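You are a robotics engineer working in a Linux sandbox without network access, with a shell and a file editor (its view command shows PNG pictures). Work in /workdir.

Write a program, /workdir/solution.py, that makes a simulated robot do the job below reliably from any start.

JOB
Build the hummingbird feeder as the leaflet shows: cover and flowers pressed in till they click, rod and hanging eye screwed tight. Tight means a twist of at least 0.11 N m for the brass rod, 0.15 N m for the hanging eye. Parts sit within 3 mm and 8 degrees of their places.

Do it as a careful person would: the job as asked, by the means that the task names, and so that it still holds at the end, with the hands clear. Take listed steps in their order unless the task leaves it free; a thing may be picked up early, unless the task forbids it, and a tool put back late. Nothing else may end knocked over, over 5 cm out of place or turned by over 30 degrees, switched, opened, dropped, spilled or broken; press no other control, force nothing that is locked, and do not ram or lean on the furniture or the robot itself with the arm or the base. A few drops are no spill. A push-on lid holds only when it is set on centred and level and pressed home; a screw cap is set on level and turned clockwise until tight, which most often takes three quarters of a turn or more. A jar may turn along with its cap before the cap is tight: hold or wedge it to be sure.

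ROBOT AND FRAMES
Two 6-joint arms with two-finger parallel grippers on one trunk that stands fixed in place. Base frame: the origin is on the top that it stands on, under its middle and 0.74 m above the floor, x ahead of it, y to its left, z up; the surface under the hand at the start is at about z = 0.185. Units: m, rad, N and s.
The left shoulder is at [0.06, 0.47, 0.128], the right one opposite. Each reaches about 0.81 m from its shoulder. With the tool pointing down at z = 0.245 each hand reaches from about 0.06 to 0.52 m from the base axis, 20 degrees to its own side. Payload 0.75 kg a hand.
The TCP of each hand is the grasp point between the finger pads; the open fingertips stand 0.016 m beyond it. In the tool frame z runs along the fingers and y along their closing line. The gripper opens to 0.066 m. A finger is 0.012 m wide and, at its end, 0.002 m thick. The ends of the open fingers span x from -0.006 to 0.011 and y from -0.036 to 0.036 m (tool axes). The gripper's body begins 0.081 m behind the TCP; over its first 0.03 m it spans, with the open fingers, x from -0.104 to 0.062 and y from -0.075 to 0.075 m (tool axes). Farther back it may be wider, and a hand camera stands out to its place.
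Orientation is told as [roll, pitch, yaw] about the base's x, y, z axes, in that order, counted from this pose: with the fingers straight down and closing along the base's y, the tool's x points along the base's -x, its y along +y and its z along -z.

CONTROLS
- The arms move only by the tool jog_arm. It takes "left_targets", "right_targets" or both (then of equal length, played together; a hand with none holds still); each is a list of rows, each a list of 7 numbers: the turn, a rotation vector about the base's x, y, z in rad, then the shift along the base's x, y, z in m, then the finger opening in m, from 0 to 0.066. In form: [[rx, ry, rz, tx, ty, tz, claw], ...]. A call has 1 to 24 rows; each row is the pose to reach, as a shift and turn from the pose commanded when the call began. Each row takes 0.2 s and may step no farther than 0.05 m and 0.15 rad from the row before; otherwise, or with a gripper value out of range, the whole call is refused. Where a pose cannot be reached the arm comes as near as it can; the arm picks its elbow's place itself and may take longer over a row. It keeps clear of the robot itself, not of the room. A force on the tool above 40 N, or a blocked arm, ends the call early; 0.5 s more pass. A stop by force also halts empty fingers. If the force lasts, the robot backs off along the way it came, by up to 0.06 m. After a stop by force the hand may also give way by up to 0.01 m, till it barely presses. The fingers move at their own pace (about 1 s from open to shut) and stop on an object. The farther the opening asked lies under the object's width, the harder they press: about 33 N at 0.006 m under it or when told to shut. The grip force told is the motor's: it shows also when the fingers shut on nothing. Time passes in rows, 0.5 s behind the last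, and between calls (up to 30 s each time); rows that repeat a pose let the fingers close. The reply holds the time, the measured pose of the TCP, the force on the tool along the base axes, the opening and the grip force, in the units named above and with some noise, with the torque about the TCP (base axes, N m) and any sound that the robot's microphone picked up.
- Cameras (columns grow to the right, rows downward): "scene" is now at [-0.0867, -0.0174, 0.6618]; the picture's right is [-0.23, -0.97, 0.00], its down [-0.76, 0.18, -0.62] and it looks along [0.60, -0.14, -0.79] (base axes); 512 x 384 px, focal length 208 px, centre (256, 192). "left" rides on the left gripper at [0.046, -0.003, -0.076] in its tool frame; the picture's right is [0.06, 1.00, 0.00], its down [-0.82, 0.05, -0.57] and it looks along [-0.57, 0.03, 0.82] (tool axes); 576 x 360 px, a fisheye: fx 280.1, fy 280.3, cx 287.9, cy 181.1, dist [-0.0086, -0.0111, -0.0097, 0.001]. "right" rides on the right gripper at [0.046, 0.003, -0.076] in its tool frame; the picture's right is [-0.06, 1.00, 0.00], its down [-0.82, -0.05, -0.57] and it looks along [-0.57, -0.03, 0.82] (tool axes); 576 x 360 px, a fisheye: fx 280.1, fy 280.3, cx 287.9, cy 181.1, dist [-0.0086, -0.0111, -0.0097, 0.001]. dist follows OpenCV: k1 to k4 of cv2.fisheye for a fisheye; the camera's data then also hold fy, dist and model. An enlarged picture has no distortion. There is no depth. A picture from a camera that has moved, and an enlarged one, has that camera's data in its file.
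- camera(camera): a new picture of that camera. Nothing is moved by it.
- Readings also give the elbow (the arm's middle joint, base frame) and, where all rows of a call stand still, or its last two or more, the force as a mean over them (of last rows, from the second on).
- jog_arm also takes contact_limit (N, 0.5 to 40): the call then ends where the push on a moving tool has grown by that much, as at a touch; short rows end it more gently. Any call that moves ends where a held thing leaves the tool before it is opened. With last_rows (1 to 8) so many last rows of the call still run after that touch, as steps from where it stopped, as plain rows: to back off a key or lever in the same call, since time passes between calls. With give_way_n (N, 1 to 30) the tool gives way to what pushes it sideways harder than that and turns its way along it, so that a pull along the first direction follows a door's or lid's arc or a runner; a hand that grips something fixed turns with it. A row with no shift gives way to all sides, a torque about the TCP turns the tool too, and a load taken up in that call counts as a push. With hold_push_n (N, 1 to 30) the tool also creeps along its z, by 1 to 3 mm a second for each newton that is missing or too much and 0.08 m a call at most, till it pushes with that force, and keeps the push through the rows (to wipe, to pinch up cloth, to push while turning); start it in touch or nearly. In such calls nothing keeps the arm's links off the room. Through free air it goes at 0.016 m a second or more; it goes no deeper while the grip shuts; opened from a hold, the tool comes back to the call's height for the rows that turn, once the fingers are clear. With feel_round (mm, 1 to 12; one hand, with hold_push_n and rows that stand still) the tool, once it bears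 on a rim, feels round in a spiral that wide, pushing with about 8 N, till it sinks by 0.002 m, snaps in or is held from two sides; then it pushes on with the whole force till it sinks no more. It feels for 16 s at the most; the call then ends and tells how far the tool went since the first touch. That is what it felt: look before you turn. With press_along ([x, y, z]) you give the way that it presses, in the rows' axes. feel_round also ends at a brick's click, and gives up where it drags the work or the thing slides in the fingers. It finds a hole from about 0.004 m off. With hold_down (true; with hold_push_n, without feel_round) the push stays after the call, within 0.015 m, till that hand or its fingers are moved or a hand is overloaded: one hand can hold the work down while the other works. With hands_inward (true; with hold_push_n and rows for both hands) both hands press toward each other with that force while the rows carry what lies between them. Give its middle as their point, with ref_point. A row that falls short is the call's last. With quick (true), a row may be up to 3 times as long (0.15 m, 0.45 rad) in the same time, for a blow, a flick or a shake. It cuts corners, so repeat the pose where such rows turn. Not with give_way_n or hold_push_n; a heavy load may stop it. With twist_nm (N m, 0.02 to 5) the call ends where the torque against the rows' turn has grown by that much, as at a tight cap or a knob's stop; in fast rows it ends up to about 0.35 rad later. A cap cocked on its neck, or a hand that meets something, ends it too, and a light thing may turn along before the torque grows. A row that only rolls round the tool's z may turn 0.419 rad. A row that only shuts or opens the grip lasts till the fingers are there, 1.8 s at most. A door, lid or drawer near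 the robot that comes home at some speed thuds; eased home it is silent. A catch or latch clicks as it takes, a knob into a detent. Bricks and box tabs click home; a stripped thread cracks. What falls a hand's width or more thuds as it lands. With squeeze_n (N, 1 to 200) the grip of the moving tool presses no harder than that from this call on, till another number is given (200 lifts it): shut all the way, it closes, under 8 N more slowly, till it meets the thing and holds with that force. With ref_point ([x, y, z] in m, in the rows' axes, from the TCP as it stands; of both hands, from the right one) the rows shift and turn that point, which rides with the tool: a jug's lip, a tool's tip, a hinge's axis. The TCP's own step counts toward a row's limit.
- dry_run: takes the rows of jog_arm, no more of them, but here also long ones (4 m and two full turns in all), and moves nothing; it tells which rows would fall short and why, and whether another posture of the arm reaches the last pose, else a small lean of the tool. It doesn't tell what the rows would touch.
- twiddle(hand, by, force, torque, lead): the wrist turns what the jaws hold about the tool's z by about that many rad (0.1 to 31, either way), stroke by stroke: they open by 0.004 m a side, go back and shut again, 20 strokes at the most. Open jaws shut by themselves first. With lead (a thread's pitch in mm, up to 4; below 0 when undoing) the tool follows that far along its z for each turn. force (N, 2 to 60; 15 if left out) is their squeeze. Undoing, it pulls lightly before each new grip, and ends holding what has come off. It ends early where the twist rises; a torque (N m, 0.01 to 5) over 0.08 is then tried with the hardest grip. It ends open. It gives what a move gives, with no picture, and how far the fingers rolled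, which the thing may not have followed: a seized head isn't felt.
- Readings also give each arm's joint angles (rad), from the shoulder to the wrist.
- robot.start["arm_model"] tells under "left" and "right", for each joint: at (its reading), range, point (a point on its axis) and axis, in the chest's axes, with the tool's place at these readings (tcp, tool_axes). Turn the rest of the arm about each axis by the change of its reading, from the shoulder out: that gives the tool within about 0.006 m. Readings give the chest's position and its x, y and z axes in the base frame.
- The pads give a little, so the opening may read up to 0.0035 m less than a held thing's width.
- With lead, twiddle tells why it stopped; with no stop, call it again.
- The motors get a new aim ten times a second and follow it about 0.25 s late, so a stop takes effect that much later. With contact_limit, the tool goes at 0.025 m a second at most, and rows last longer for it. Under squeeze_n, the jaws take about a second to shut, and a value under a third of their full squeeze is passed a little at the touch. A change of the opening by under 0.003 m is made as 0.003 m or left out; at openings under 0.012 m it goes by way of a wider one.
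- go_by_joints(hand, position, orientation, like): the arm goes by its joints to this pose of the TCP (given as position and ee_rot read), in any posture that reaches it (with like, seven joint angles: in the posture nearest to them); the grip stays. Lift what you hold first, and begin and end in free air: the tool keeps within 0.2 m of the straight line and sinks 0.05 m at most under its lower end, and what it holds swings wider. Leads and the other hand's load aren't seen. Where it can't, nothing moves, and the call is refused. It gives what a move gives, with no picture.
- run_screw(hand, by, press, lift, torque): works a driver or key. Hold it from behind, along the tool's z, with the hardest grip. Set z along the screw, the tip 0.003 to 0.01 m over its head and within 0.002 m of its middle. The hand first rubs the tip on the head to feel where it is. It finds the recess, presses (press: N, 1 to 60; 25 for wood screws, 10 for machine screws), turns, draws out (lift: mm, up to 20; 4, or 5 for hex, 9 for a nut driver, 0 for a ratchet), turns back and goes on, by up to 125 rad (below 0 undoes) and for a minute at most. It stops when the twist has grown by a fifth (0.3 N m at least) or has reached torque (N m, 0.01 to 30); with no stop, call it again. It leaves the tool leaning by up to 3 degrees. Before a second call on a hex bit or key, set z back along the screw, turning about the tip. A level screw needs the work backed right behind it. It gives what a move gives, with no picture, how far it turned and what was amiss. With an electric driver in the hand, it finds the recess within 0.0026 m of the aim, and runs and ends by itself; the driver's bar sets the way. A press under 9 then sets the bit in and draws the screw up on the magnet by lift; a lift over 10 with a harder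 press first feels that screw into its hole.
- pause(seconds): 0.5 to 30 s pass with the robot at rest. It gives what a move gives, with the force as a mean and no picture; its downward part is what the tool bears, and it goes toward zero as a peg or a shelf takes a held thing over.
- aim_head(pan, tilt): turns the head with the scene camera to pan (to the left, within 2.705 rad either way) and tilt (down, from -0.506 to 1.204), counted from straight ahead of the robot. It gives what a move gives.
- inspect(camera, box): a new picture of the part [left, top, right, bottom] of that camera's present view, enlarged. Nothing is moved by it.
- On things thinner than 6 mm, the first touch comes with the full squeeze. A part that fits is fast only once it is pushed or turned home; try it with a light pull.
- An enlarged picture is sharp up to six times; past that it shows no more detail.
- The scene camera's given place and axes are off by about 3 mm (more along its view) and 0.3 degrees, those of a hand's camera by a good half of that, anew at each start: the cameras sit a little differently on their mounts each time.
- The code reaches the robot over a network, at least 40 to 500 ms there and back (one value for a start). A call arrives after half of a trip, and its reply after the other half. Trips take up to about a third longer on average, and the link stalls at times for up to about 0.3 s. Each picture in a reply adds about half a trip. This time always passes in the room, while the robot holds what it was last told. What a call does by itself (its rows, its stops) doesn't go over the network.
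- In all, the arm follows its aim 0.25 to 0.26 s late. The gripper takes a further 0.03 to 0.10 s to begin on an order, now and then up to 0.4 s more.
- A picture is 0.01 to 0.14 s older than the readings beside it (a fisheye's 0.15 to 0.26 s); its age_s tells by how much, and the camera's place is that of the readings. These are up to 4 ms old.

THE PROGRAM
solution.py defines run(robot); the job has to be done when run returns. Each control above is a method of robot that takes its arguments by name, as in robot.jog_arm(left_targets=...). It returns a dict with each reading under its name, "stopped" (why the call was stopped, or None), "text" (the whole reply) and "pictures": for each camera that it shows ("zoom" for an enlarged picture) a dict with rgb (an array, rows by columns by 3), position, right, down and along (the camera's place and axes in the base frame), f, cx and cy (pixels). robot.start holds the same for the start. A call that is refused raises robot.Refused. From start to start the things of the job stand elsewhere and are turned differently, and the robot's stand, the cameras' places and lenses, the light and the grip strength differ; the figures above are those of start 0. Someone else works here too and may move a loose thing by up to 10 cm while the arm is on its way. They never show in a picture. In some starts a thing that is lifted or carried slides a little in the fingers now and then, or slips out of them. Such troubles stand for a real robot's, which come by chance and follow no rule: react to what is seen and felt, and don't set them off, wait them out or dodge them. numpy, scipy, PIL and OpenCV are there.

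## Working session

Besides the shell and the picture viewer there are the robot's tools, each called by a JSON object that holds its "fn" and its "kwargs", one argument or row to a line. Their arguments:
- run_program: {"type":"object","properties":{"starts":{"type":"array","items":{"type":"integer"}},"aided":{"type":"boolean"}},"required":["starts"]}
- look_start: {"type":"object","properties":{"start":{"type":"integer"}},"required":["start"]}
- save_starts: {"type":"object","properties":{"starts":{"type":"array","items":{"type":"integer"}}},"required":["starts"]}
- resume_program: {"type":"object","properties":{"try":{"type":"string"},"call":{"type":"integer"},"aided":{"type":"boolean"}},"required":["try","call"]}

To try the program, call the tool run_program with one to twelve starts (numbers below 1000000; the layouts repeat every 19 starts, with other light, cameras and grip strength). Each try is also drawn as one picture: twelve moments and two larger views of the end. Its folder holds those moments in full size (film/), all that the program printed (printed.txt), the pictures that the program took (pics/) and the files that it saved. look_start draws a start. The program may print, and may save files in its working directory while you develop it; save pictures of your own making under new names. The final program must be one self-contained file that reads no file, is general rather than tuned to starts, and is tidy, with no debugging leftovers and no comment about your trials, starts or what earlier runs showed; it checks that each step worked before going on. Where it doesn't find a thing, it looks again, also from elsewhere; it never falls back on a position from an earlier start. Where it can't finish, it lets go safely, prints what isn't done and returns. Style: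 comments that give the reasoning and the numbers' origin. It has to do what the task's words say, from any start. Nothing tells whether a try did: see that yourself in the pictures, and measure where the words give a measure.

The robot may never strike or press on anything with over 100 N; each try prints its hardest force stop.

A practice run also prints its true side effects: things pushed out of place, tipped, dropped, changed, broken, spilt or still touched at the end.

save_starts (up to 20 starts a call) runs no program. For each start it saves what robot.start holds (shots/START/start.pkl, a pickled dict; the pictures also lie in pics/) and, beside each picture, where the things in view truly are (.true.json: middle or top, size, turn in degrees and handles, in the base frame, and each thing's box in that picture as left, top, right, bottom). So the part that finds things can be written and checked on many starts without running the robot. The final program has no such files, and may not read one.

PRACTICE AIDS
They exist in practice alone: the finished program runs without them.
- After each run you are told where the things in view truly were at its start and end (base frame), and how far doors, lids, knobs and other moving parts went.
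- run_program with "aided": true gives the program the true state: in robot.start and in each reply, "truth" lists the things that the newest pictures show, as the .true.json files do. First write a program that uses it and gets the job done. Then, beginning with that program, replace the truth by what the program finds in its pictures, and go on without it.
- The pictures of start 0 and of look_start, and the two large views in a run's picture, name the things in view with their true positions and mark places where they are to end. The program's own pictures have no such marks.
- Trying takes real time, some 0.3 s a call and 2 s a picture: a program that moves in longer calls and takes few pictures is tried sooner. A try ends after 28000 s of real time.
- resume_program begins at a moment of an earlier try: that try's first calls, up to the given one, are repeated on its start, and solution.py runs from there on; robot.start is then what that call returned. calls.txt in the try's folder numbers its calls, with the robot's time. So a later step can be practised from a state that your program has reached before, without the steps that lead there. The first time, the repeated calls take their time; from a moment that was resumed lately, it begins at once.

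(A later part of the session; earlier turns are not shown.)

View /workdir/tmp/a.png

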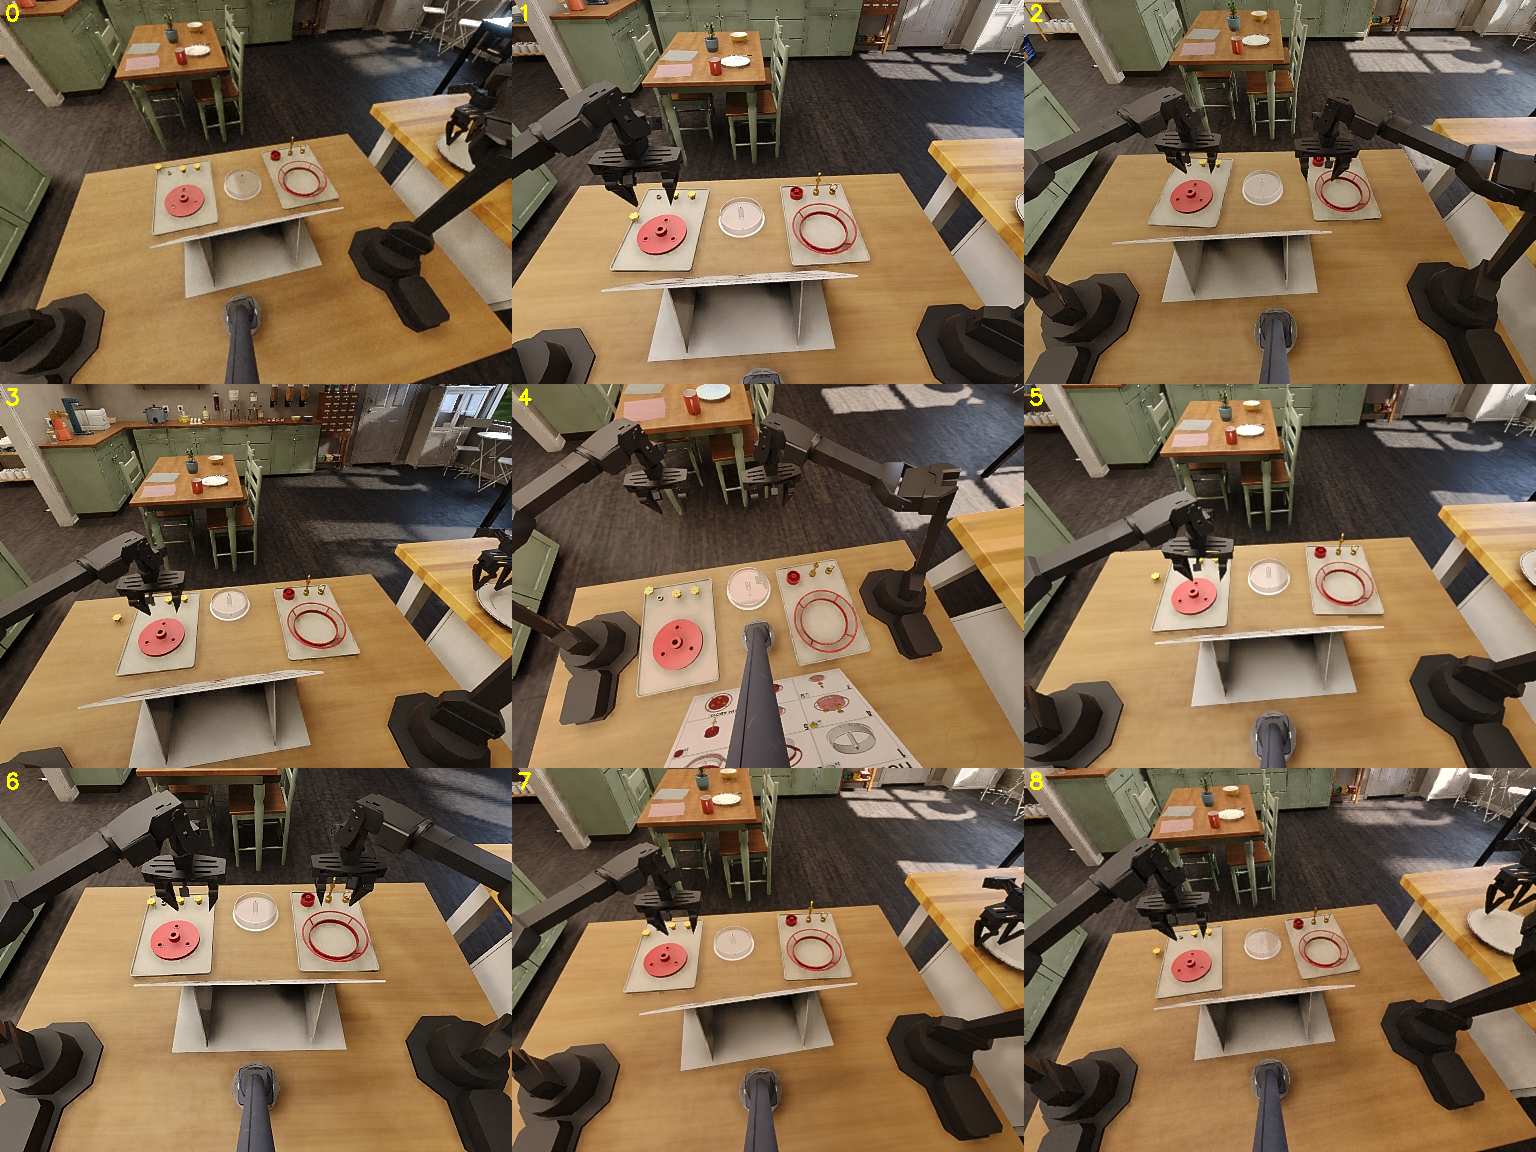

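View /workdir/tmp/b.png

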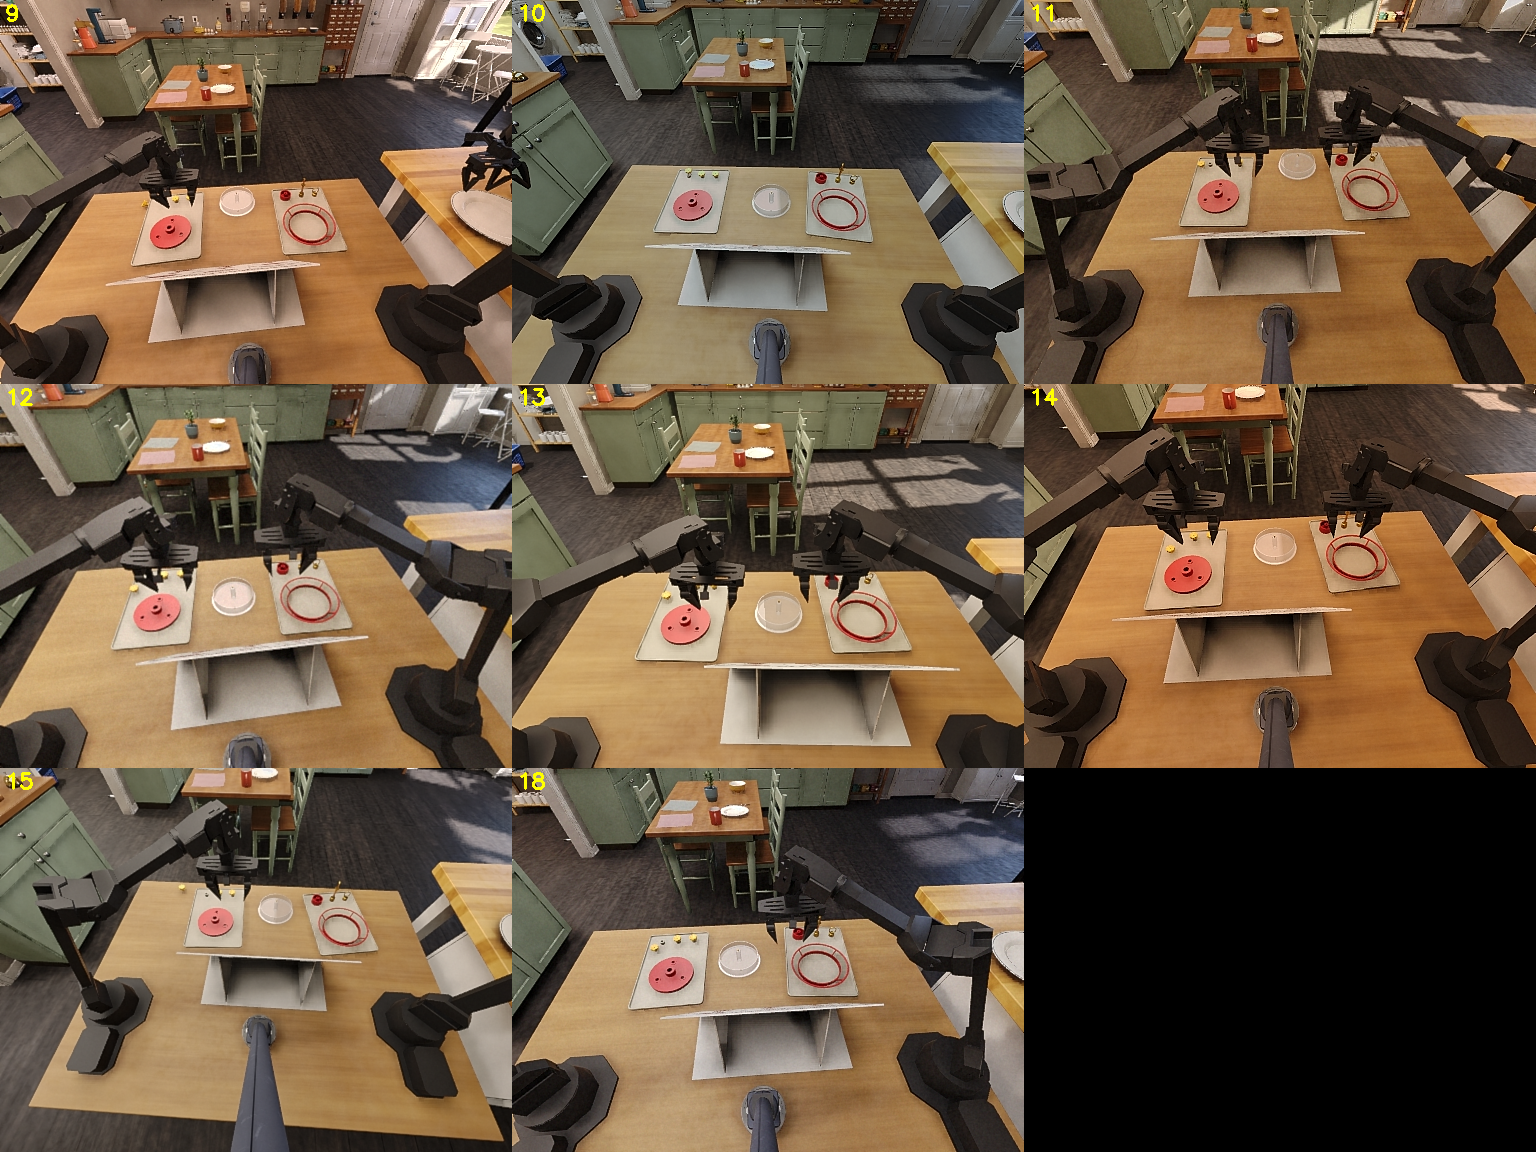

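```bash
cd /workdir; cat > solution.py <<'EOF'
import numpy as np, cv2, pickle
from scipy.spatial.transform import Rotation as Rot
R0=np.diag([-1.,1,-1])
def rpy2R(r): return Rot.from_euler('xyz',r).as_matrix()@R0
class Arm:
    def __init__(s,robot,h):
        s.r=robot;s.h=h;st=robot.start
        s.p=np.array(st[h+'_position']);s.R=rpy2R(st[h+'_ee_rot']);s.w=0.066
    def go(s,p,R,w=None,**k):
        if w is not None:s.w=w
        while True:
            d=np.array(p)-s.p; rv=Rot.from_matrix(R@s.R.T).as_rotvec()
            n=max(1,int(np.ceil(max(np.linalg.norm(d)/0.04,np.linalg.norm(rv)/0.13))))
            m=min(n,24)
            rows=[[*(rv*i/n),*(d*i/n),s.w] for i in range(1,m+1)]
            o=s.r.jog_arm(**{s.h+'_targets':[[float(x) for x in r] for r in rows]},**k)
            s.p=s.p+d*m/n; s.R=Rot.from_rotvec(rv*m/n).as_matrix()@s.R
            print(o['text']); print('cmd',s.p, list(o['pictures']))
            if m==n: return o
def run(robot):
    L=Arm(robot,'left')
    L.go([0.42,0.2,0.30],rpy2R([0,0,0]))
    L.go([0.40,0.10,0.27],rpy2R([0,0,2.9]))
    o=robot.camera(camera='left'); print(o['text'])
    L.go([0.40,0.10,0.27],Rot.from_rotvec([0,0.35,0]).as_matrix()@rpy2R([0,0,3.1]))
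    o=robot.camera(camera='left')
    for b in ([100,0,476,200],[100,0,300,125],[276,0,476,125],[100,100,300,225],[276,100,476,225]):
        o=robot.inspect(camera='left',box=b); print(o['text'], {k:(v if k!='rgb' else v.shape) for k,v in o['pictures']['zoom'].items()})
    print(o.get('truth'))
EOF
```

```text
(no output)
```

{"fn": "run_program", "kwargs": {
  "starts": [2],
  "aided": true
}}

```text
start 2: the program ran to its end; ended at 9 s after 10 calls; force stops 0; side effects: none; picture: runs/003_start2/film.png
truly, at the start (base frame, m): nectar basin middle [0.465, 0.037, 0.033], turned 128.0 degrees; perch ring middle [0.432, -0.251, 0.02], turned 91.0 degrees; ant moat cup middle [0.597, -0.189, 0.018], turned 91.0 degrees; feeder cover middle [0.436, 0.292, 0.02], turned 85.0 degrees; flower port middle [0.59, 0.219, 0.019], turned 85.0 degrees; flower port middle [0.595, 0.278, 0.019], turned 85.0 degrees; flower port middle [0.625, 0.351, 0.017], turned -21.0 degrees; brass rod middle [0.6, -0.261, 0.057], turned 91.0 degrees; hanging eye middle [0.601, -0.321, 0.029], turned 91.0 degrees; feeder leaflet middle [0.183, 0.095, 0.133], turned 91.0 degrees; flower tray middle [0.475, 0.289, 0.009], turned 85.0 degrees; perch tray middle [0.482, -0.25, 0.007], turned 91.0 degrees
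truly, at the end (base frame, m): nectar basin middle [0.465, 0.037, 0.033], turned 128.0 degrees; perch ring middle [0.432, -0.251, 0.02], turned 91.0 degrees; ant moat cup middle [0.597, -0.189, 0.018], turned 91.0 degrees; feeder cover middle [0.436, 0.292, 0.02], turned 85.0 degrees; flower port middle [0.59, 0.219, 0.019], turned 85.0 degrees; flower port middle [0.595, 0.278, 0.019], turned 85.0 degrees; flower port middle [0.625, 0.351, 0.017], turned -21.0 degrees; brass rod middle [0.6, -0.261, 0.057], turned 91.0 degrees; hanging eye middle [0.601, -0.321, 0.029], turned 91.0 degrees; feeder leaflet middle [0.183, 0.095, 0.133], turned 91.0 degrees; perch tray middle [0.482, -0.25, 0.007], turned 91.0 degrees; flower tray middle [0.475, 0.289, 0.009], turned 85.0 degrees
ray([-0.7229, -0.6908, -0.0157]), 'down': array([-0.5588,  0.5711,  0.6015]), 'along': array([-0.4065,  0.4435, -0.7987]), 'f': 539.6, 'cx': 26.9, 'cy': 606.6, 'age_s': 0.242, 'rgb': (576, 576, 3)}
2.34 times; it has an f, cx and cy of its own {'position': array([0.438 , 0.0876, 0.3515]), 'right': array([-0.7229, -0.6908, -0.0157]), 'down': array([-0.5588,  0.5711,  0.6014]), 'along': array([-0.4064,  0.4435, -0.7988]), 'f': 655.6, 'cx': 546.7, 'cy': 343.7, 'age_s': 0.233, 'rgb': (576, 576, 3)}
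2.34 times; it has an f, cx and cy of its own {'position': array([0.438 , 0.0876, 0.3516]), 'right': array([-0.7229, -0.6908, -0.0157]), 'down': array([-0.5589,  0.5712,  0.6013]), 'along': array([-0.4063,  0.4434, -0.7989]), 'f': 654.9, 'cx': 28.6, 'cy': 343.7, 'age_s': 0.225, 'rgb': (576, 576, 3)}
[{'name': 'nectar basin', 'centre': [0.465, 0.037, 0.033], 'size': [0.152, 0.152, 0.065], 'yaw': 128.0, 'tilt': 0, 'foot_top_z': [0.0, 0.065]}, {'name': 'perch ring', 'centre': [0.432, -0.251, 0.02], 'size': [0.2, 0.2, 0.03], 'yaw': 91.0, 'tilt': 0, 'foot_top_z': [0.005, 0.035]}, {'name': 'ant moat cup', 'centre': [0.597, -0.189, 0.018], 'size': [0.048, 0.048, 0.026], 'yaw': 91.0, 'tilt': 0, 'foot_top_z': [0.005, 0.031]}, {'name': 'feeder cover', 'centre': [0.436, 0.292, 0.02], 'size': [0.148, 0.148, 0.03], 'yaw': 85.0, 'tilt': 0, 'foot_top_z': [0.005, 0.035]}, {'name': 'flower port', 'centre': [0.59, 0.219, 0.019], 'size': [0.029, 0.029, 0.023], 'yaw': 85.0, 'tilt': 0, 'foot_top_z': [0.007, 0.03]}, {'name': 'flower port', 'centre': [0.595, 0.278, 0.019], 'size': [0.029, 0.029, 0.023], 'yaw': 85.0, 'tilt': 0, 'foot_top_z': [0.007, 0.03]}, {'name': 'flower port', 'centre': [0.625, 0.351, 0.017], 'size': [0.029, 0.029, 0.023], 'yaw': -21.0, 'tilt': 0, 'foot_top_z': [0.005, 0.028]}, {'name': 'brass rod', 'centre': [0.6, -0.261, 0.057], 'size': [0.022, 0.022, 0.103], 'yaw': 91.0, 'tilt': 0, 'foot_top_z': [0.005, 0.108]}, {'name': 'hanging eye', 'centre': [0.601, -0.321, 0.029], 'size': [0.033, 0.022, 0.047], 'yaw': 91.0, 'tilt': 0, 'foot_top_z': [0.005, 0.052]}, {'name': 'feeder leaflet', 'centre': [0.183, 0.095, 0.133], 'size': [0.42, 0.193, 0.265], 'yaw': 91.0, 'tilt': 0, 'foot_top_z': [0.0, 0.265]}, {'name': 'perch tray', 'centre': [0.482, -0.25, 0.007], 'size': [0.23, 0.33, 0.013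], 'yaw': 91.0, 'tilt': 0, 'foot_top_z': [0.0, 0.013]}, {'name': 'flower tray', 'centre': [0.475, 0.289, 0.009], 'size': [0.23, 0.33, 0.017], 'yaw': 85.0, 'tilt': 0, 'foot_top_z': [0.0, 0.017]}]
```

```bash
cd /workdir; ls -R runs/003_start2; cat runs/003_start2/calls.txt; head -c 3500 runs/003_start2/printed.txt
```

```text
runs/003_start2:
calls.txt
film
film.png
pics
printed.txt
solution.py

runs/003_start2/film:
00_0s.png
01_0s.png
02_0s.png
03_6s.png
04_6s.png
05_6s.png
06_6s.png
07_6s.png
08_6s.png
09_9s.png
10_9s.png
11_9s.png

runs/003_start2/pics:
000_left.json
000_left.png
000_right.json
000_right.png
000_scene.json
000_scene.png
004_left.json
004_left.png
006_left.json
006_left.png
007_zoom.json
007_zoom.png
008_zoom.json
008_zoom.png
009_zoom.json
009_zoom.png
010_zoom.json
010_zoom.png
011_zoom.json
011_zoom.png
1 1.3 s jog_arm
2 5.9 s jog_arm
3 6.1 s camera
4 7.2 s jog_arm
5 7.4 s camera
6 7.8 s inspect
7 8.1 s inspect
8 8.5 s inspect
9 8.8 s inspect
10 9.2 s inspect
t: 1.3
left_position: [0.4182, 0.2003, 0.3007]
left_ee_rot: [-0.003, -0.004, -0.002]
left_contact_force: [-19.6, 14.2, -15.6]
left_ft_torque: [0.0, -0.23, 0.07]
left_gripper_width: 0.066
left_grasp_force: 0.1
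left_joint angles: [0.644, 0.403, 0.0, 0.757, 0.002, 1.977, 0.642]
left_elbow: [0.198, 0.366, 0.381]
right_position: [0.3308, -0.1264, 0.2172]
right_ee_rot: [-0.009, 0.005, 0.0]
right_contact_force: [-4.1, -5.2, -4.4]
right_ft_torque: [0.22, -0.28, -0.02]
right_gripper_width: 0.066
right_grasp_force: 0.1
right_joint angles: [0.904, 0.279, 0.0, 1.234, -0.002, 1.639, 0.902]
right_elbow: [0.1471, -0.3601, 0.3999]
left joints allow a turn about the tool's z of: [3.665, -2.269]
chest position: [-0.0, -0.0002, 0.1282]
chest axes: [[1.0, 0.0, 0.0], [0.0, 1.0, 0.0], [0.0, 0.0, 1.0]]
head pan, tilt: [-0.035, 0.888]
cmd [0.42 0.2  0.3 ] []
t: 5.9
left_position: [0.4051, 0.1229, 0.277]
left_ee_rot: [-0.009, -0.031, 2.274]
left_contact_force: [-2.9, 4.5, 0.1]
left_ft_torque: [-0.25, -0.19, -0.04]
left_gripper_width: 0.066
left_grasp_force: 0.0
left_joint angles: [0.792, 0.745, 0.0, 0.229, -0.014, 2.197, 3.058]
left_elbow: [0.2331, 0.294, 0.3079]
left hand out of reach, approached as far as the arm can: row 19 (row 19: joint 5, 6 at its end (1 is at the shoulder); short by 0.005 m and 0.122 rad)
right_position: [0.331, -0.1263, 0.2176]
right_ee_rot: [-0.009, 0.005, 0.0]
right_contact_force: [-2.7, -3.3, -2.8]
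right_ft_torque: [0.16, -0.22, -0.04]
right_gripper_width: 0.066
right_grasp_force: 0.0
right_joint angles: [0.904, 0.279, 0.0, 1.232, 0.0, 1.639, 0.902]
right_elbow: [0.1471, -0.3601, 0.3999]
left joints allow a turn about the tool's z of: [6.109, 0.0]
chest position: [-0.0, -0.0002, 0.1282]
chest axes: [[1.0, 0.0, 0.0], [0.0, 1.0, 0.0], [0.0, 0.0, 1.0]]
head pan, tilt: [-0.035, 0.888]
cmd [0.4  0.1  0.27] []
taken
t: 7.2
left_position: [0.4044, 0.1233, 0.2771]
left_ee_rot: [-0.014, -0.035, 2.274]
left_contact_force: [-4.6, 3.8, -0.9]
left_ft_torque: [-0.24, -0.27, 0.0]
left_gripper_width: 0.066
left_grasp_force: 0.1
left_joint angles: [0.796, 0.749, 0.0, 0.223, -0.019, 2.203, 3.058]
left_elbow: [0.2331, 0.2932, 0.3069]
left hand out of reach, approached as far as the arm can: row 1 (row 1: joint 5, 6 at its end (1 is at the shoulder); short by 0.001 m and 0.105 rad)
right_position: [0.331, -0.1262, 0.2178]
right_ee_rot: [-0.009, 0.005, 0.0]
right_contact_force: [-2.7, -3.0, -2.7]
right_ft_torque: [0.11, -0.18, -0.03]
right_gripper_width: 0.066
right_grasp_force: 0.1
right_joint angles: [0.904, 0.279, 0.0, 1.232, 0.0, 1.639, 0.902]
right_elbow: [0.1471, -0.3601, 0.3999]
left joints allow a turn about the tool's z of: [6.109, 0.0]
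chest position: [-0.0, -0.0002, 0.1282]
chest axes: [[1.0, 0.0, 0.0], [0.0, 1.0, 0.0], [0.0, 0.0, 1.0]]
head pan, tilt: [-0.035, 0.888]
cmd [0.4  0.1  0.27] []
1.01 times; it has an f, cx and cy of its own {'position': array([0.438 , 0.0876, 0.3514]), 'right': array([-0.7229, -0.6908, -0.0157]), 'down': array([-0.5586,  0.571 ,  0.6017]), 'along': array([-0.4067,  0.4437, -0.7985]), 'f': 283.4, 'cx': 287.6, 'cy': 415.0, 'age_s': 0.211, 'rgb': (576, 576, 3)}
1.93 times; it has an f, cx and cy of its own {'position': array([0.438 , 0.0876, 0.3515]), 'right': array([-0.7229, -0.6908, -0.0157]), 'down': array([-0.5587,  0.571 ,  0.6016]), 'along': array([-0.4066,  0.4436, -0.7986]), 'f': 540.3, 'cx': 548.5, 'cy': 606.9, 'age_s': 0.226, 'rgb': (576, 576, 3)}
1.93 times; it has an f, cx and cy of its own {'position': a
```

View /workdir/runs/003_start2/film.png

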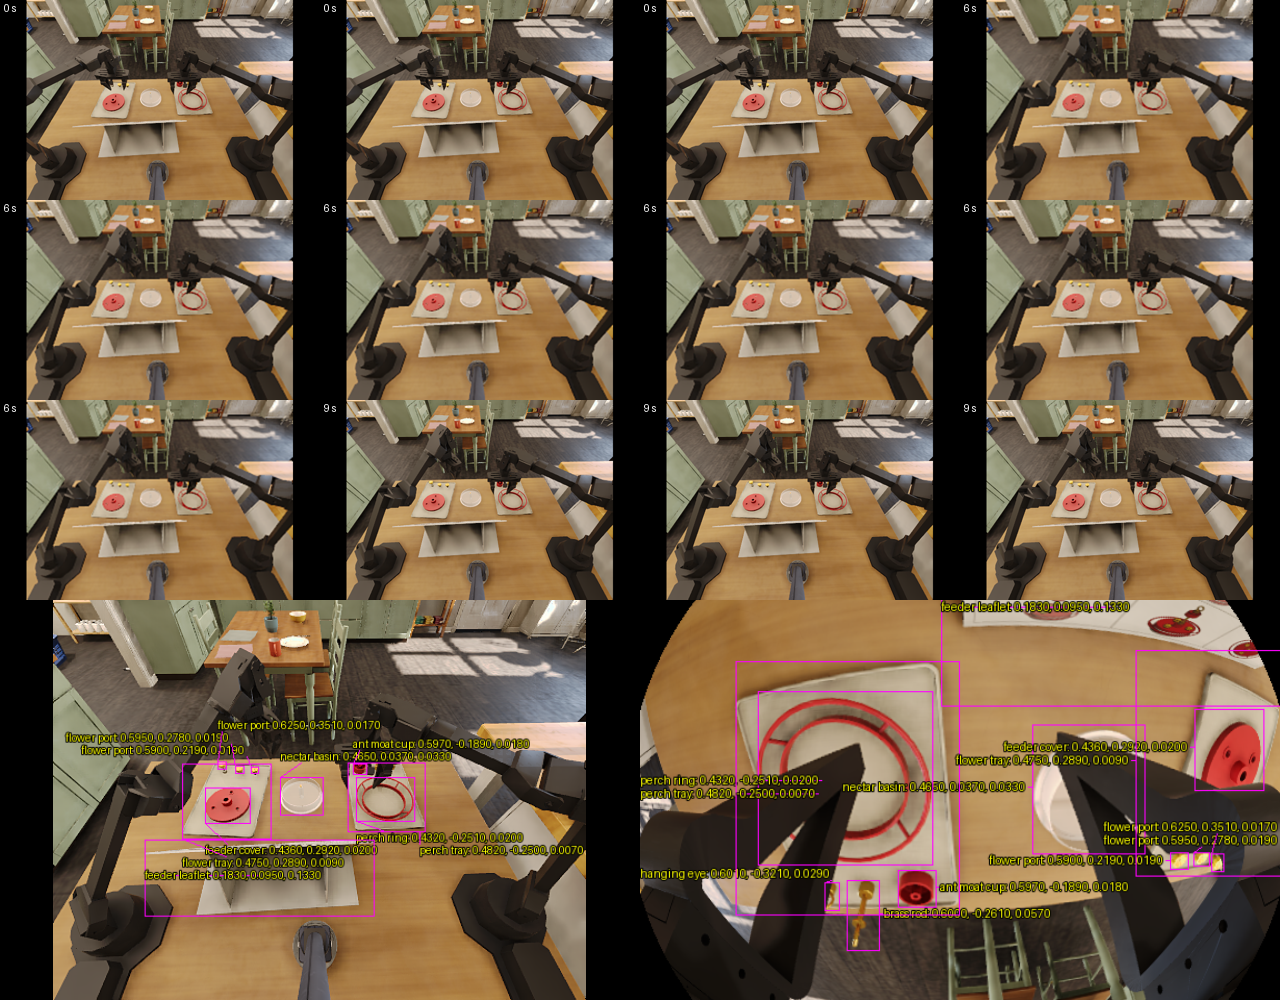

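View /workdir/runs/003_start2/pics/006_left.png

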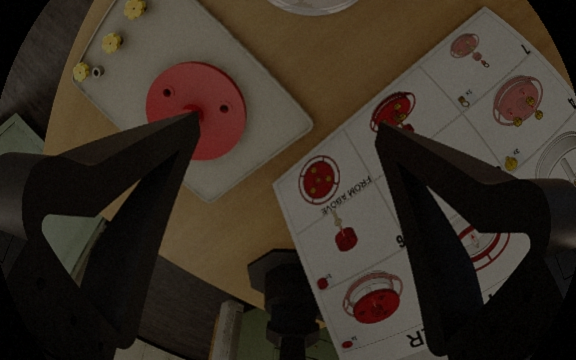

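```bash
cd /workdir; python3 - <<'EOF'
s=open('solution.py').read()
s=s[:s.index('def run')]
s=s.replace("print(o['text']); print('cmd',s.p, list(o['pictures']))","print(s.h,'cmd',s.p.round(4),'at',o[s.h+'_position'],o[s.h+'_ee_rot'],o['stopped'],[l for l in o['text'].split('\\n') if 'reach' in l])")
s+='''
def run(robot):
    L=Arm(robot,'left')
    L.go([0.36,0.2,0.25],rpy2R([0,0,-1.5]))
    for y in (0.16,0.04,-0.06):
        L.go([0.33,y,0.22],Rot.from_rotvec([0,0.0,0]).as_matrix()@rpy2R([0,0,-3.14]))
        o=robot.camera(camera='left')
        for b in ([188,20,388,220],[188,160,388,360]):
            o=robot.inspect(camera='left',box=b)
'''
open('solution.py','w').write(s)
EOF
```

```text
(no output)
```

{"fn": "run_program", "kwargs": {
  "starts": [1]
}}

```text
start 1: the program ran to its end; ended at 11 s after 13 calls; force stops 0; side effects: none; picture: runs/004_start1/film.png
truly, at the start (base frame, m): nectar basin middle [0.478, 0.047, 0.033], turned 71.0 degrees; perch ring middle [0.408, -0.211, 0.02], turned 91.0 degrees; ant moat cup middle [0.573, -0.149, 0.018], turned 91.0 degrees; feeder cover middle [0.427, 0.292, 0.02], turned 86.0 degrees; flower port middle [0.582, 0.222, 0.019], turned 86.0 degrees; flower port middle [0.586, 0.282, 0.019], turned 86.0 degrees; flower port middle [0.493, 0.394, 0.017], turned -99.0 degrees; brass rod middle [0.577, -0.221, 0.057], turned 91.0 degrees; hanging eye middle [0.577, -0.281, 0.029], turned 91.0 degrees; breakfast plate middle [0.255, -0.73, 0.196], turned 180.0 degrees; berry bowl middle [0.295, -0.935, 0.208], turned 180.0 degrees; feeder leaflet middle [0.18, 0.04, 0.133], turned 90.0 degrees; flower tray middle [0.466, 0.29, 0.009], turned 86.0 degrees
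truly, at the end (base frame, m): nectar basin middle [0.478, 0.047, 0.033], turned 71.0 degrees; perch ring middle [0.408, -0.211, 0.02], turned 91.0 degrees; ant moat cup middle [0.573, -0.149, 0.018], turned 91.0 degrees; feeder cover middle [0.427, 0.292, 0.02], turned 86.0 degrees; flower port middle [0.582, 0.222, 0.019], turned 86.0 degrees; brass rod middle [0.577, -0.221, 0.057], turned 91.0 degrees; hanging eye middle [0.577, -0.281, 0.029], turned 91.0 degrees; breakfast plate middle [0.255, -0.73, 0.196], turned 180.0 degrees; feeder leaflet middle [0.18, 0.04, 0.133], turned 90.0 degrees; berry bowl middle [0.295, -0.935, 0.208], turned 180.0 degrees; perch tray middle [0.458, -0.21, 0.007], turned 91.0 degrees; flower tray middle [0.466, 0.29, 0.009], turned 86.0 degrees
left cmd [0.36 0.2  0.25] at [0.3567, 0.1997, 0.2518] [-0.026, 0.004, -1.494] None []
left cmd [0.33 0.16 0.22] at [0.3297, 0.1626, 0.2242] [-0.018, -0.018, -3.131] None []
left cmd [0.33 0.04 0.22] at [0.3305, 0.0428, 0.2189] [-0.03, -0.019, -3.138] None []
left cmd [ 0.33 -0.06  0.22] at [0.3302, 0.0205, 0.2188] [-0.03, -0.019, -3.138] None ['left hand out of reach, approached as far as the arm can: row 1 (row 1: the arm is stretched; short by 0.009 m and 0.0 rad)']
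```

```bash
cd /workdir; ls runs/004_start1/pics; python3 -c "
import cv2,glob,numpy as np
fs=sorted(glob.glob('runs/004_start1/pics/*zoom.png'))
ims=[cv2.imread(f)[::-1,::-1] for f in fs]
print([i.shape for i in ims])
cv2.imwrite('tmp/a.png',np.vstack([np.hstack(ims[1::2]),np.hstack(ims[0::2])]))
fs=sorted(glob.glob('runs/004_start1/pics/*left.png'))[1:]
cv2.imwrite('tmp/b.png',np.vstack([cv2.imread(f)[::-1,::-1] for f in fs]))
"
```

```text
000_left.json
000_left.png
000_right.json
000_right.png
000_scene.json
000_scene.png
004_left.json
004_left.png
005_zoom.json
005_zoom.png
006_zoom.json
006_zoom.png
008_left.json
008_left.png
009_zoom.json
009_zoom.png
010_zoom.json
010_zoom.png
012_left.json
012_left.png
013_zoom.json
013_zoom.png
014_zoom.json
014_zoom.png
[(576, 576, 3), (576, 576, 3), (576, 576, 3), (576, 576, 3), (576, 576, 3), (576, 576, 3)]
```

View /workdir/tmp/a.png

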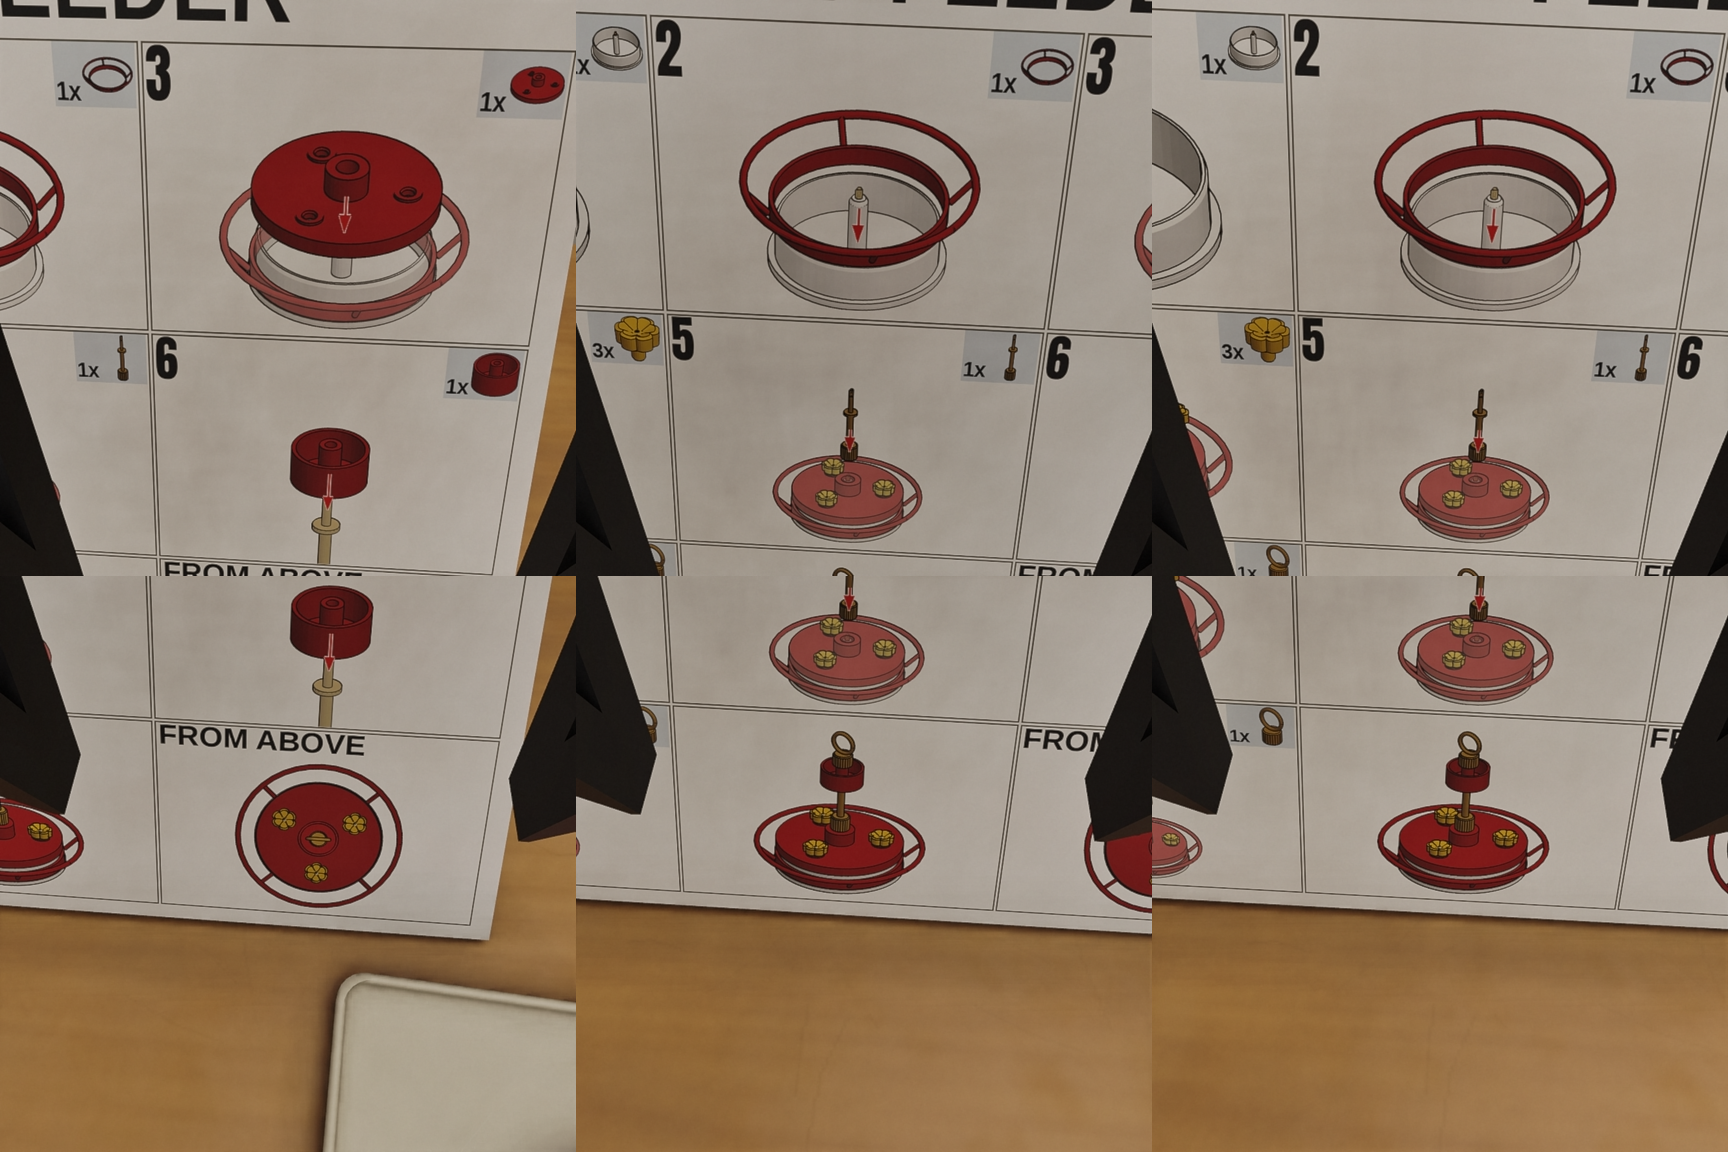

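```bash
cd /workdir
cat > lib0.py <<'EOF'
import numpy as np, cv2, pickle
from scipy.spatial.transform import Rotation as Rot
R0=np.diag([-1.,1,-1])
def rpy2R(r): return Rot.from_euler('xyz',r).as_matrix()@R0
def ori(psi,th): return Rot.from_euler('ZY',[psi,-th]).as_matrix()@R0
def cam_R(c): return np.array([c['right'],c['down'],c['along']],float).T
def proj(c,P):
    q=(np.atleast_2d(P)-np.array(c['position']))@cam_R(c)
    if c.get('model')=='fisheye':
        r=np.hypot(q[:,0],q[:,1]); t=np.arctan2(r,q[:,2]); k=c['dist']
        td=t*(1+k[0]*t**2+k[1]*t**4+k[2]*t**6+k[3]*t**8)
        return np.c_[c['f']*td*q[:,0]/r+c['cx'],c['fy']*td*q[:,1]/r+c['cy']]
    return np.c_[c['f']*q[:,0]/q[:,2]+c['cx'],c['f']*q[:,1]/q[:,2]+c['cy']]
class Arm:
    def __init__(s,robot,h):
        s.r=robot;s.h=h;st=robot.start
        s.p=np.array(st[h+'_position']);s.R=rpy2R(st[h+'_ee_rot']);s.w=0.066
    def go(s,p,R=None,w=None,hold=0,quiet=False,**k):
        if w is not None:s.w=w
        if R is None: R=s.R
        while True:
            d=np.array(p)-s.p; rv=Rot.from_matrix(R@s.R.T).as_rotvec()
            n=max(1,int(np.ceil(max(np.linalg.norm(d)/0.03,np.linalg.norm(rv)/0.12))))
            m=min(n,24-hold)
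            rows=[[*(rv*i/n),*(d*i/n),s.w] for i in range(1,m+1)]
            rows+=[rows[-1]]*hold
            o=s.r.jog_arm(**{s.h+'_targets':[[float(x) for x in r] for r in rows]},**k)
            s.p=s.p+d*m/n; s.R=Rot.from_rotvec(rv*m/n).as_matrix()@s.R
            e=Rot.from_matrix(rpy2R(o[s.h+'_ee_rot'])@s.R.T).as_rotvec()
            if not quiet: print(s.h,'cmd',s.p.round(4),'err',((o[s.h+'_position']-s.p)*1000).round(1),np.degrees(e).round(1),o[s.h+'_contact_force'],o['stopped'],[l for l in o['text'].split('\n') if 'reach' in l])
            if m==n: return o
EOF
cat lib0.py > solution.py; cat >> solution.py <<'EOF'
LOG=[]
def shoot(robot,A,T,psi,th,d,targets):
    R=ori(psi,th); al=R@np.array([-0.57,0,0.82]); cp=np.array(T)-al*d
    A.go(cp-R@np.array([0.046,0,-0.076]),R,hold=2)
    o=robot.camera(camera=A.h); c=o['pictures'][A.h]; LOG.append(o)
    for P,s in targets:
        u=proj(c,P)[0]; h=s/np.linalg.norm(np.array(P)-c['position'])*280+20
        b=[int(max(0,u[0]-h)),int(max(0,u[1]-h)),int(min(576,u[0]+h)),int(min(360,u[1]+h))]
        try: LOG.append(robot.inspect(camera=A.h,box=b))
        except Exception as e: print(e)
def run(robot):
    T={}
    for t in robot.start['truth']: T.setdefault(t['name'],[]).append(np.array(t['centre']))
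    L=Arm(robot,'left');R=Arm(robot,'right')
    def az(A,P): return np.arctan2(P[1]-(0.47 if A is L else -0.47),P[0]-0.06)
    for name,A,s in (('perch ring',R,.11),('brass rod',R,.055),('ant moat cup',R,.03),('hanging eye',R,.028),('feeder cover',L,.08),('flower port',L,.02),('nectar basin',L,.08)):
        P=T[name][0]
        for th,d in ((-0.2,0.17+s*0.8),(0.55,0.17+s*0.8)):
            if name in('brass rod','ant moat cup','hanging eye','flower port','nectar basin') and th<0: th=0.1
            shoot(robot,A,P,az(A,P),th,d,[(P,s)])
    P=T['flower port'][2]
    shoot(robot,L,P,az(L,P),0.6,0.18,[(P,.02)])
    L.go([0.4,0.3,0.15],ori(-0.4,0))
    R.go([0.4,-0.3,0.15],ori(0.4,0))
    pickle.dump(LOG,open('log.pkl','wb'))
EOF
```

```text
(no output)
```

{"fn": "run_program", "kwargs": {
  "starts": [6],
  "aided": true
}}

```text
start 6: the program ran to its end; ended at 38 s after 47 calls; force stops 0; side effects: none; picture: runs/005_start6/film.png
truly, at the start (base frame, m): nectar basin middle [0.532, -0.008, 0.033], turned 102.0 degrees; perch ring middle [0.415, -0.245, 0.02], turned 90.0 degrees; ant moat cup middle [0.58, -0.186, 0.018], turned 90.0 degrees; feeder cover middle [0.422, 0.24, 0.02], turned 91.0 degrees; flower port middle [0.583, 0.184, 0.019], turned 91.0 degrees; flower port middle [0.582, 0.244, 0.019], turned 91.0 degrees; flower port middle [0.574, 0.34, 0.017], turned 48.0 degrees; brass rod middle [0.583, -0.258, 0.057], turned 90.0 degrees; hanging eye middle [0.582, -0.318, 0.029], turned 90.0 degrees; perch tray middle [0.465, -0.245, 0.007], turned 90.0 degrees; feeder leaflet middle [0.18, -0.01, 0.133], turned 90.0 degrees; flower tray middle [0.462, 0.241, 0.009], turned 91.0 degrees
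truly, at the end (base frame, m): nectar basin middle [0.532, -0.008, 0.033], turned 102.0 degrees; perch ring middle [0.442, -0.26, 0.02], turned 90.0 degrees; ant moat cup middle [0.58, -0.186, 0.018], turned 90.0 degrees; feeder cover middle [0.422, 0.24, 0.02], turned 91.0 degrees; flower port middle [0.583, 0.184, 0.019], turned 91.0 degrees; flower port middle [0.582, 0.244, 0.019], turned 91.0 degrees; flower port middle [0.574, 0.34, 0.017], turned 48.0 degrees; brass rod middle [0.583, -0.258, 0.057], turned 90.0 degrees; hanging eye middle [0.582, -0.318, 0.029], turned 90.0 degrees; perch tray middle [0.465, -0.245, 0.007], turned 90.0 degrees; flower tray middle [0.462, 0.241, 0.009], turned 91.0 degrees; feeder leaflet middle [0.18, -0.01, 0.133], turned 90.0 degrees
right cmd [ 0.3541 -0.2836  0.1729] err [ 1.4  2.1 -4.1] [ 0.2  1.1 -0. ] [15.4, 10.1, 2.2] None []
right cmd [ 0.2824 -0.3291  0.0827] err [-2.1 -1.3  3.5] [0.4 0.7 0.5] [11.6, 7.9, 1.1] None []
right cmd [ 0.5037 -0.2901  0.1484] err [-2.5 -0.1  1. ] [0.8 0.2 0.4] [-18.7, -8.1, -5.5] None []
right cmd [ 0.4748 -0.3019  0.1021] err [-1.5 -0.2 -7.5] [-0.1  1.5  0.5] [15.0, 7.6, -1.5] None []
right cmd [ 0.5163 -0.2208  0.0942] err [-2.3 -3.5  0.6] [ 0.5  0.2 -0.1] [-20.3, -11.0, -3.6] None []
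right cmd [ 0.4936 -0.2332  0.0551] err [ -3.   -1.7 -11.8] [-0.3  1.8  0.5] [14.7, 10.4, -3.6] None []
right cmd [ 0.5133 -0.338   0.104 ] err [-3.2 -0.3  2.8] [0.9 0.2 0.5] [-18.3, -4.4, -3.6] None []
right cmd [ 0.4889 -0.3451  0.0654] err [-2.1 -0.1 -8.1] [0.  1.8 0.5] [16.5, 5.0, -3.1] None []
left cmd [0.3691 0.2736 0.1509] err [-1.9  1.7 -4.6] [-0.3  1.5  0.2] [15.4, -10.3, 2.8] None []
left cmd [0.308  0.3124 0.0731] err [-2.6  3.   0.4] [-0.3  1.1 -0.2] [11.1, -7.2, -1.4] None []
left cmd [0.5239 0.2163 0.0891] err [-6.  -0.   1.1] [-0.9  0.6 -0.4] [-20.2, 11.3, -3.3] None []
left cmd [0.503  0.2277 0.0529] err [ -3.9   2.4 -13.1] [ 0.3  2.  -0.4] [16.1, -7.4, -3.4] None []
left cmd [0.4628 0.0621 0.1396] err [-1.3  2.2  0.2] [-0.5  0.5  0.2] [-23.7, 24.0, -8.9] None []
left cmd [0.4371 0.0881 0.0861] err [ -2.3   2.2 -16.1] [ 0.9  2.1 -0.2] [14.5, -12.9, -2.4] None []
left cmd [0.4895 0.3614 0.0441] err [-5.5  0.1 -7.5] [-0.5  1.6 -0.7] [13.1, -3.9, -5.0] None []
left cmd [0.4  0.3  0.15] err [-2.2  5.3 -0.5] [-0.5  0.5  0.2] [-9.3, 5.3, -6.8] None []
right cmd [ 0.4  -0.3   0.15] err [-0.9 -3.5 -3.4] [ 0.4  0.5 -0. ] [-8.7, -4.3, -6.0] None []
```

```bash
cd /workdir; ls runs/005_start6 runs/005_start6/pics | grep -v json | tr '\n' ' '; python3 -c "
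import cv2,glob,numpy as np
fs=sorted(glob.glob('runs/005_start6/pics/*zoom.png'))
ims=[cv2.imread(f)[::-1,::-1] for f in fs]
print([i.shape for i in ims])
cv2.imwrite('tmp/a.png',np.vstack([np.hstack(ims[0:8:2][:3]),np.hstack(ims[1:8:2][:3])]))
cv2.imwrite('tmp/b.png',np.vstack([np.hstack(ims[6:12:2]),np.hstack(ims[7:12:2])]))
cv2.imwrite('tmp/c.png',np.hstack(ims[12:15]))
"
```

```text
runs/005_start6: calls.txt film film.png log.pkl pics printed.txt solution.py  runs/005_start6/pics: 000_left.png 000_right.png 000_scene.png 002_right.png 003_zoom.png 005_right.png 006_zoom.png 009_right.png 010_zoom.png 012_right.png 013_zoom.png 015_right.png 016_zoom.png 019_right.png 020_zoom.png 022_right.png 023_zoom.png 025_right.png 026_zoom.png 029_left.png 030_zoom.png 032_left.png 033_zoom.png 036_left.png 037_zoom.png 039_left.png 040_zoom.png 042_left.png 043_zoom.png 046_left.png 047_zoom.png 049_left.png 050_zoom.png [(576, 576, 3), (576, 576, 3), (576, 576, 3), (576, 576, 3), (576, 576, 3), (576, 576, 3), (576, 576, 3), (576, 576, 3), (576, 576, 3), (576, 576, 3), (576, 576, 3), (576, 576, 3), (576, 576, 3), (576, 576, 3), (576, 576, 3)]
```

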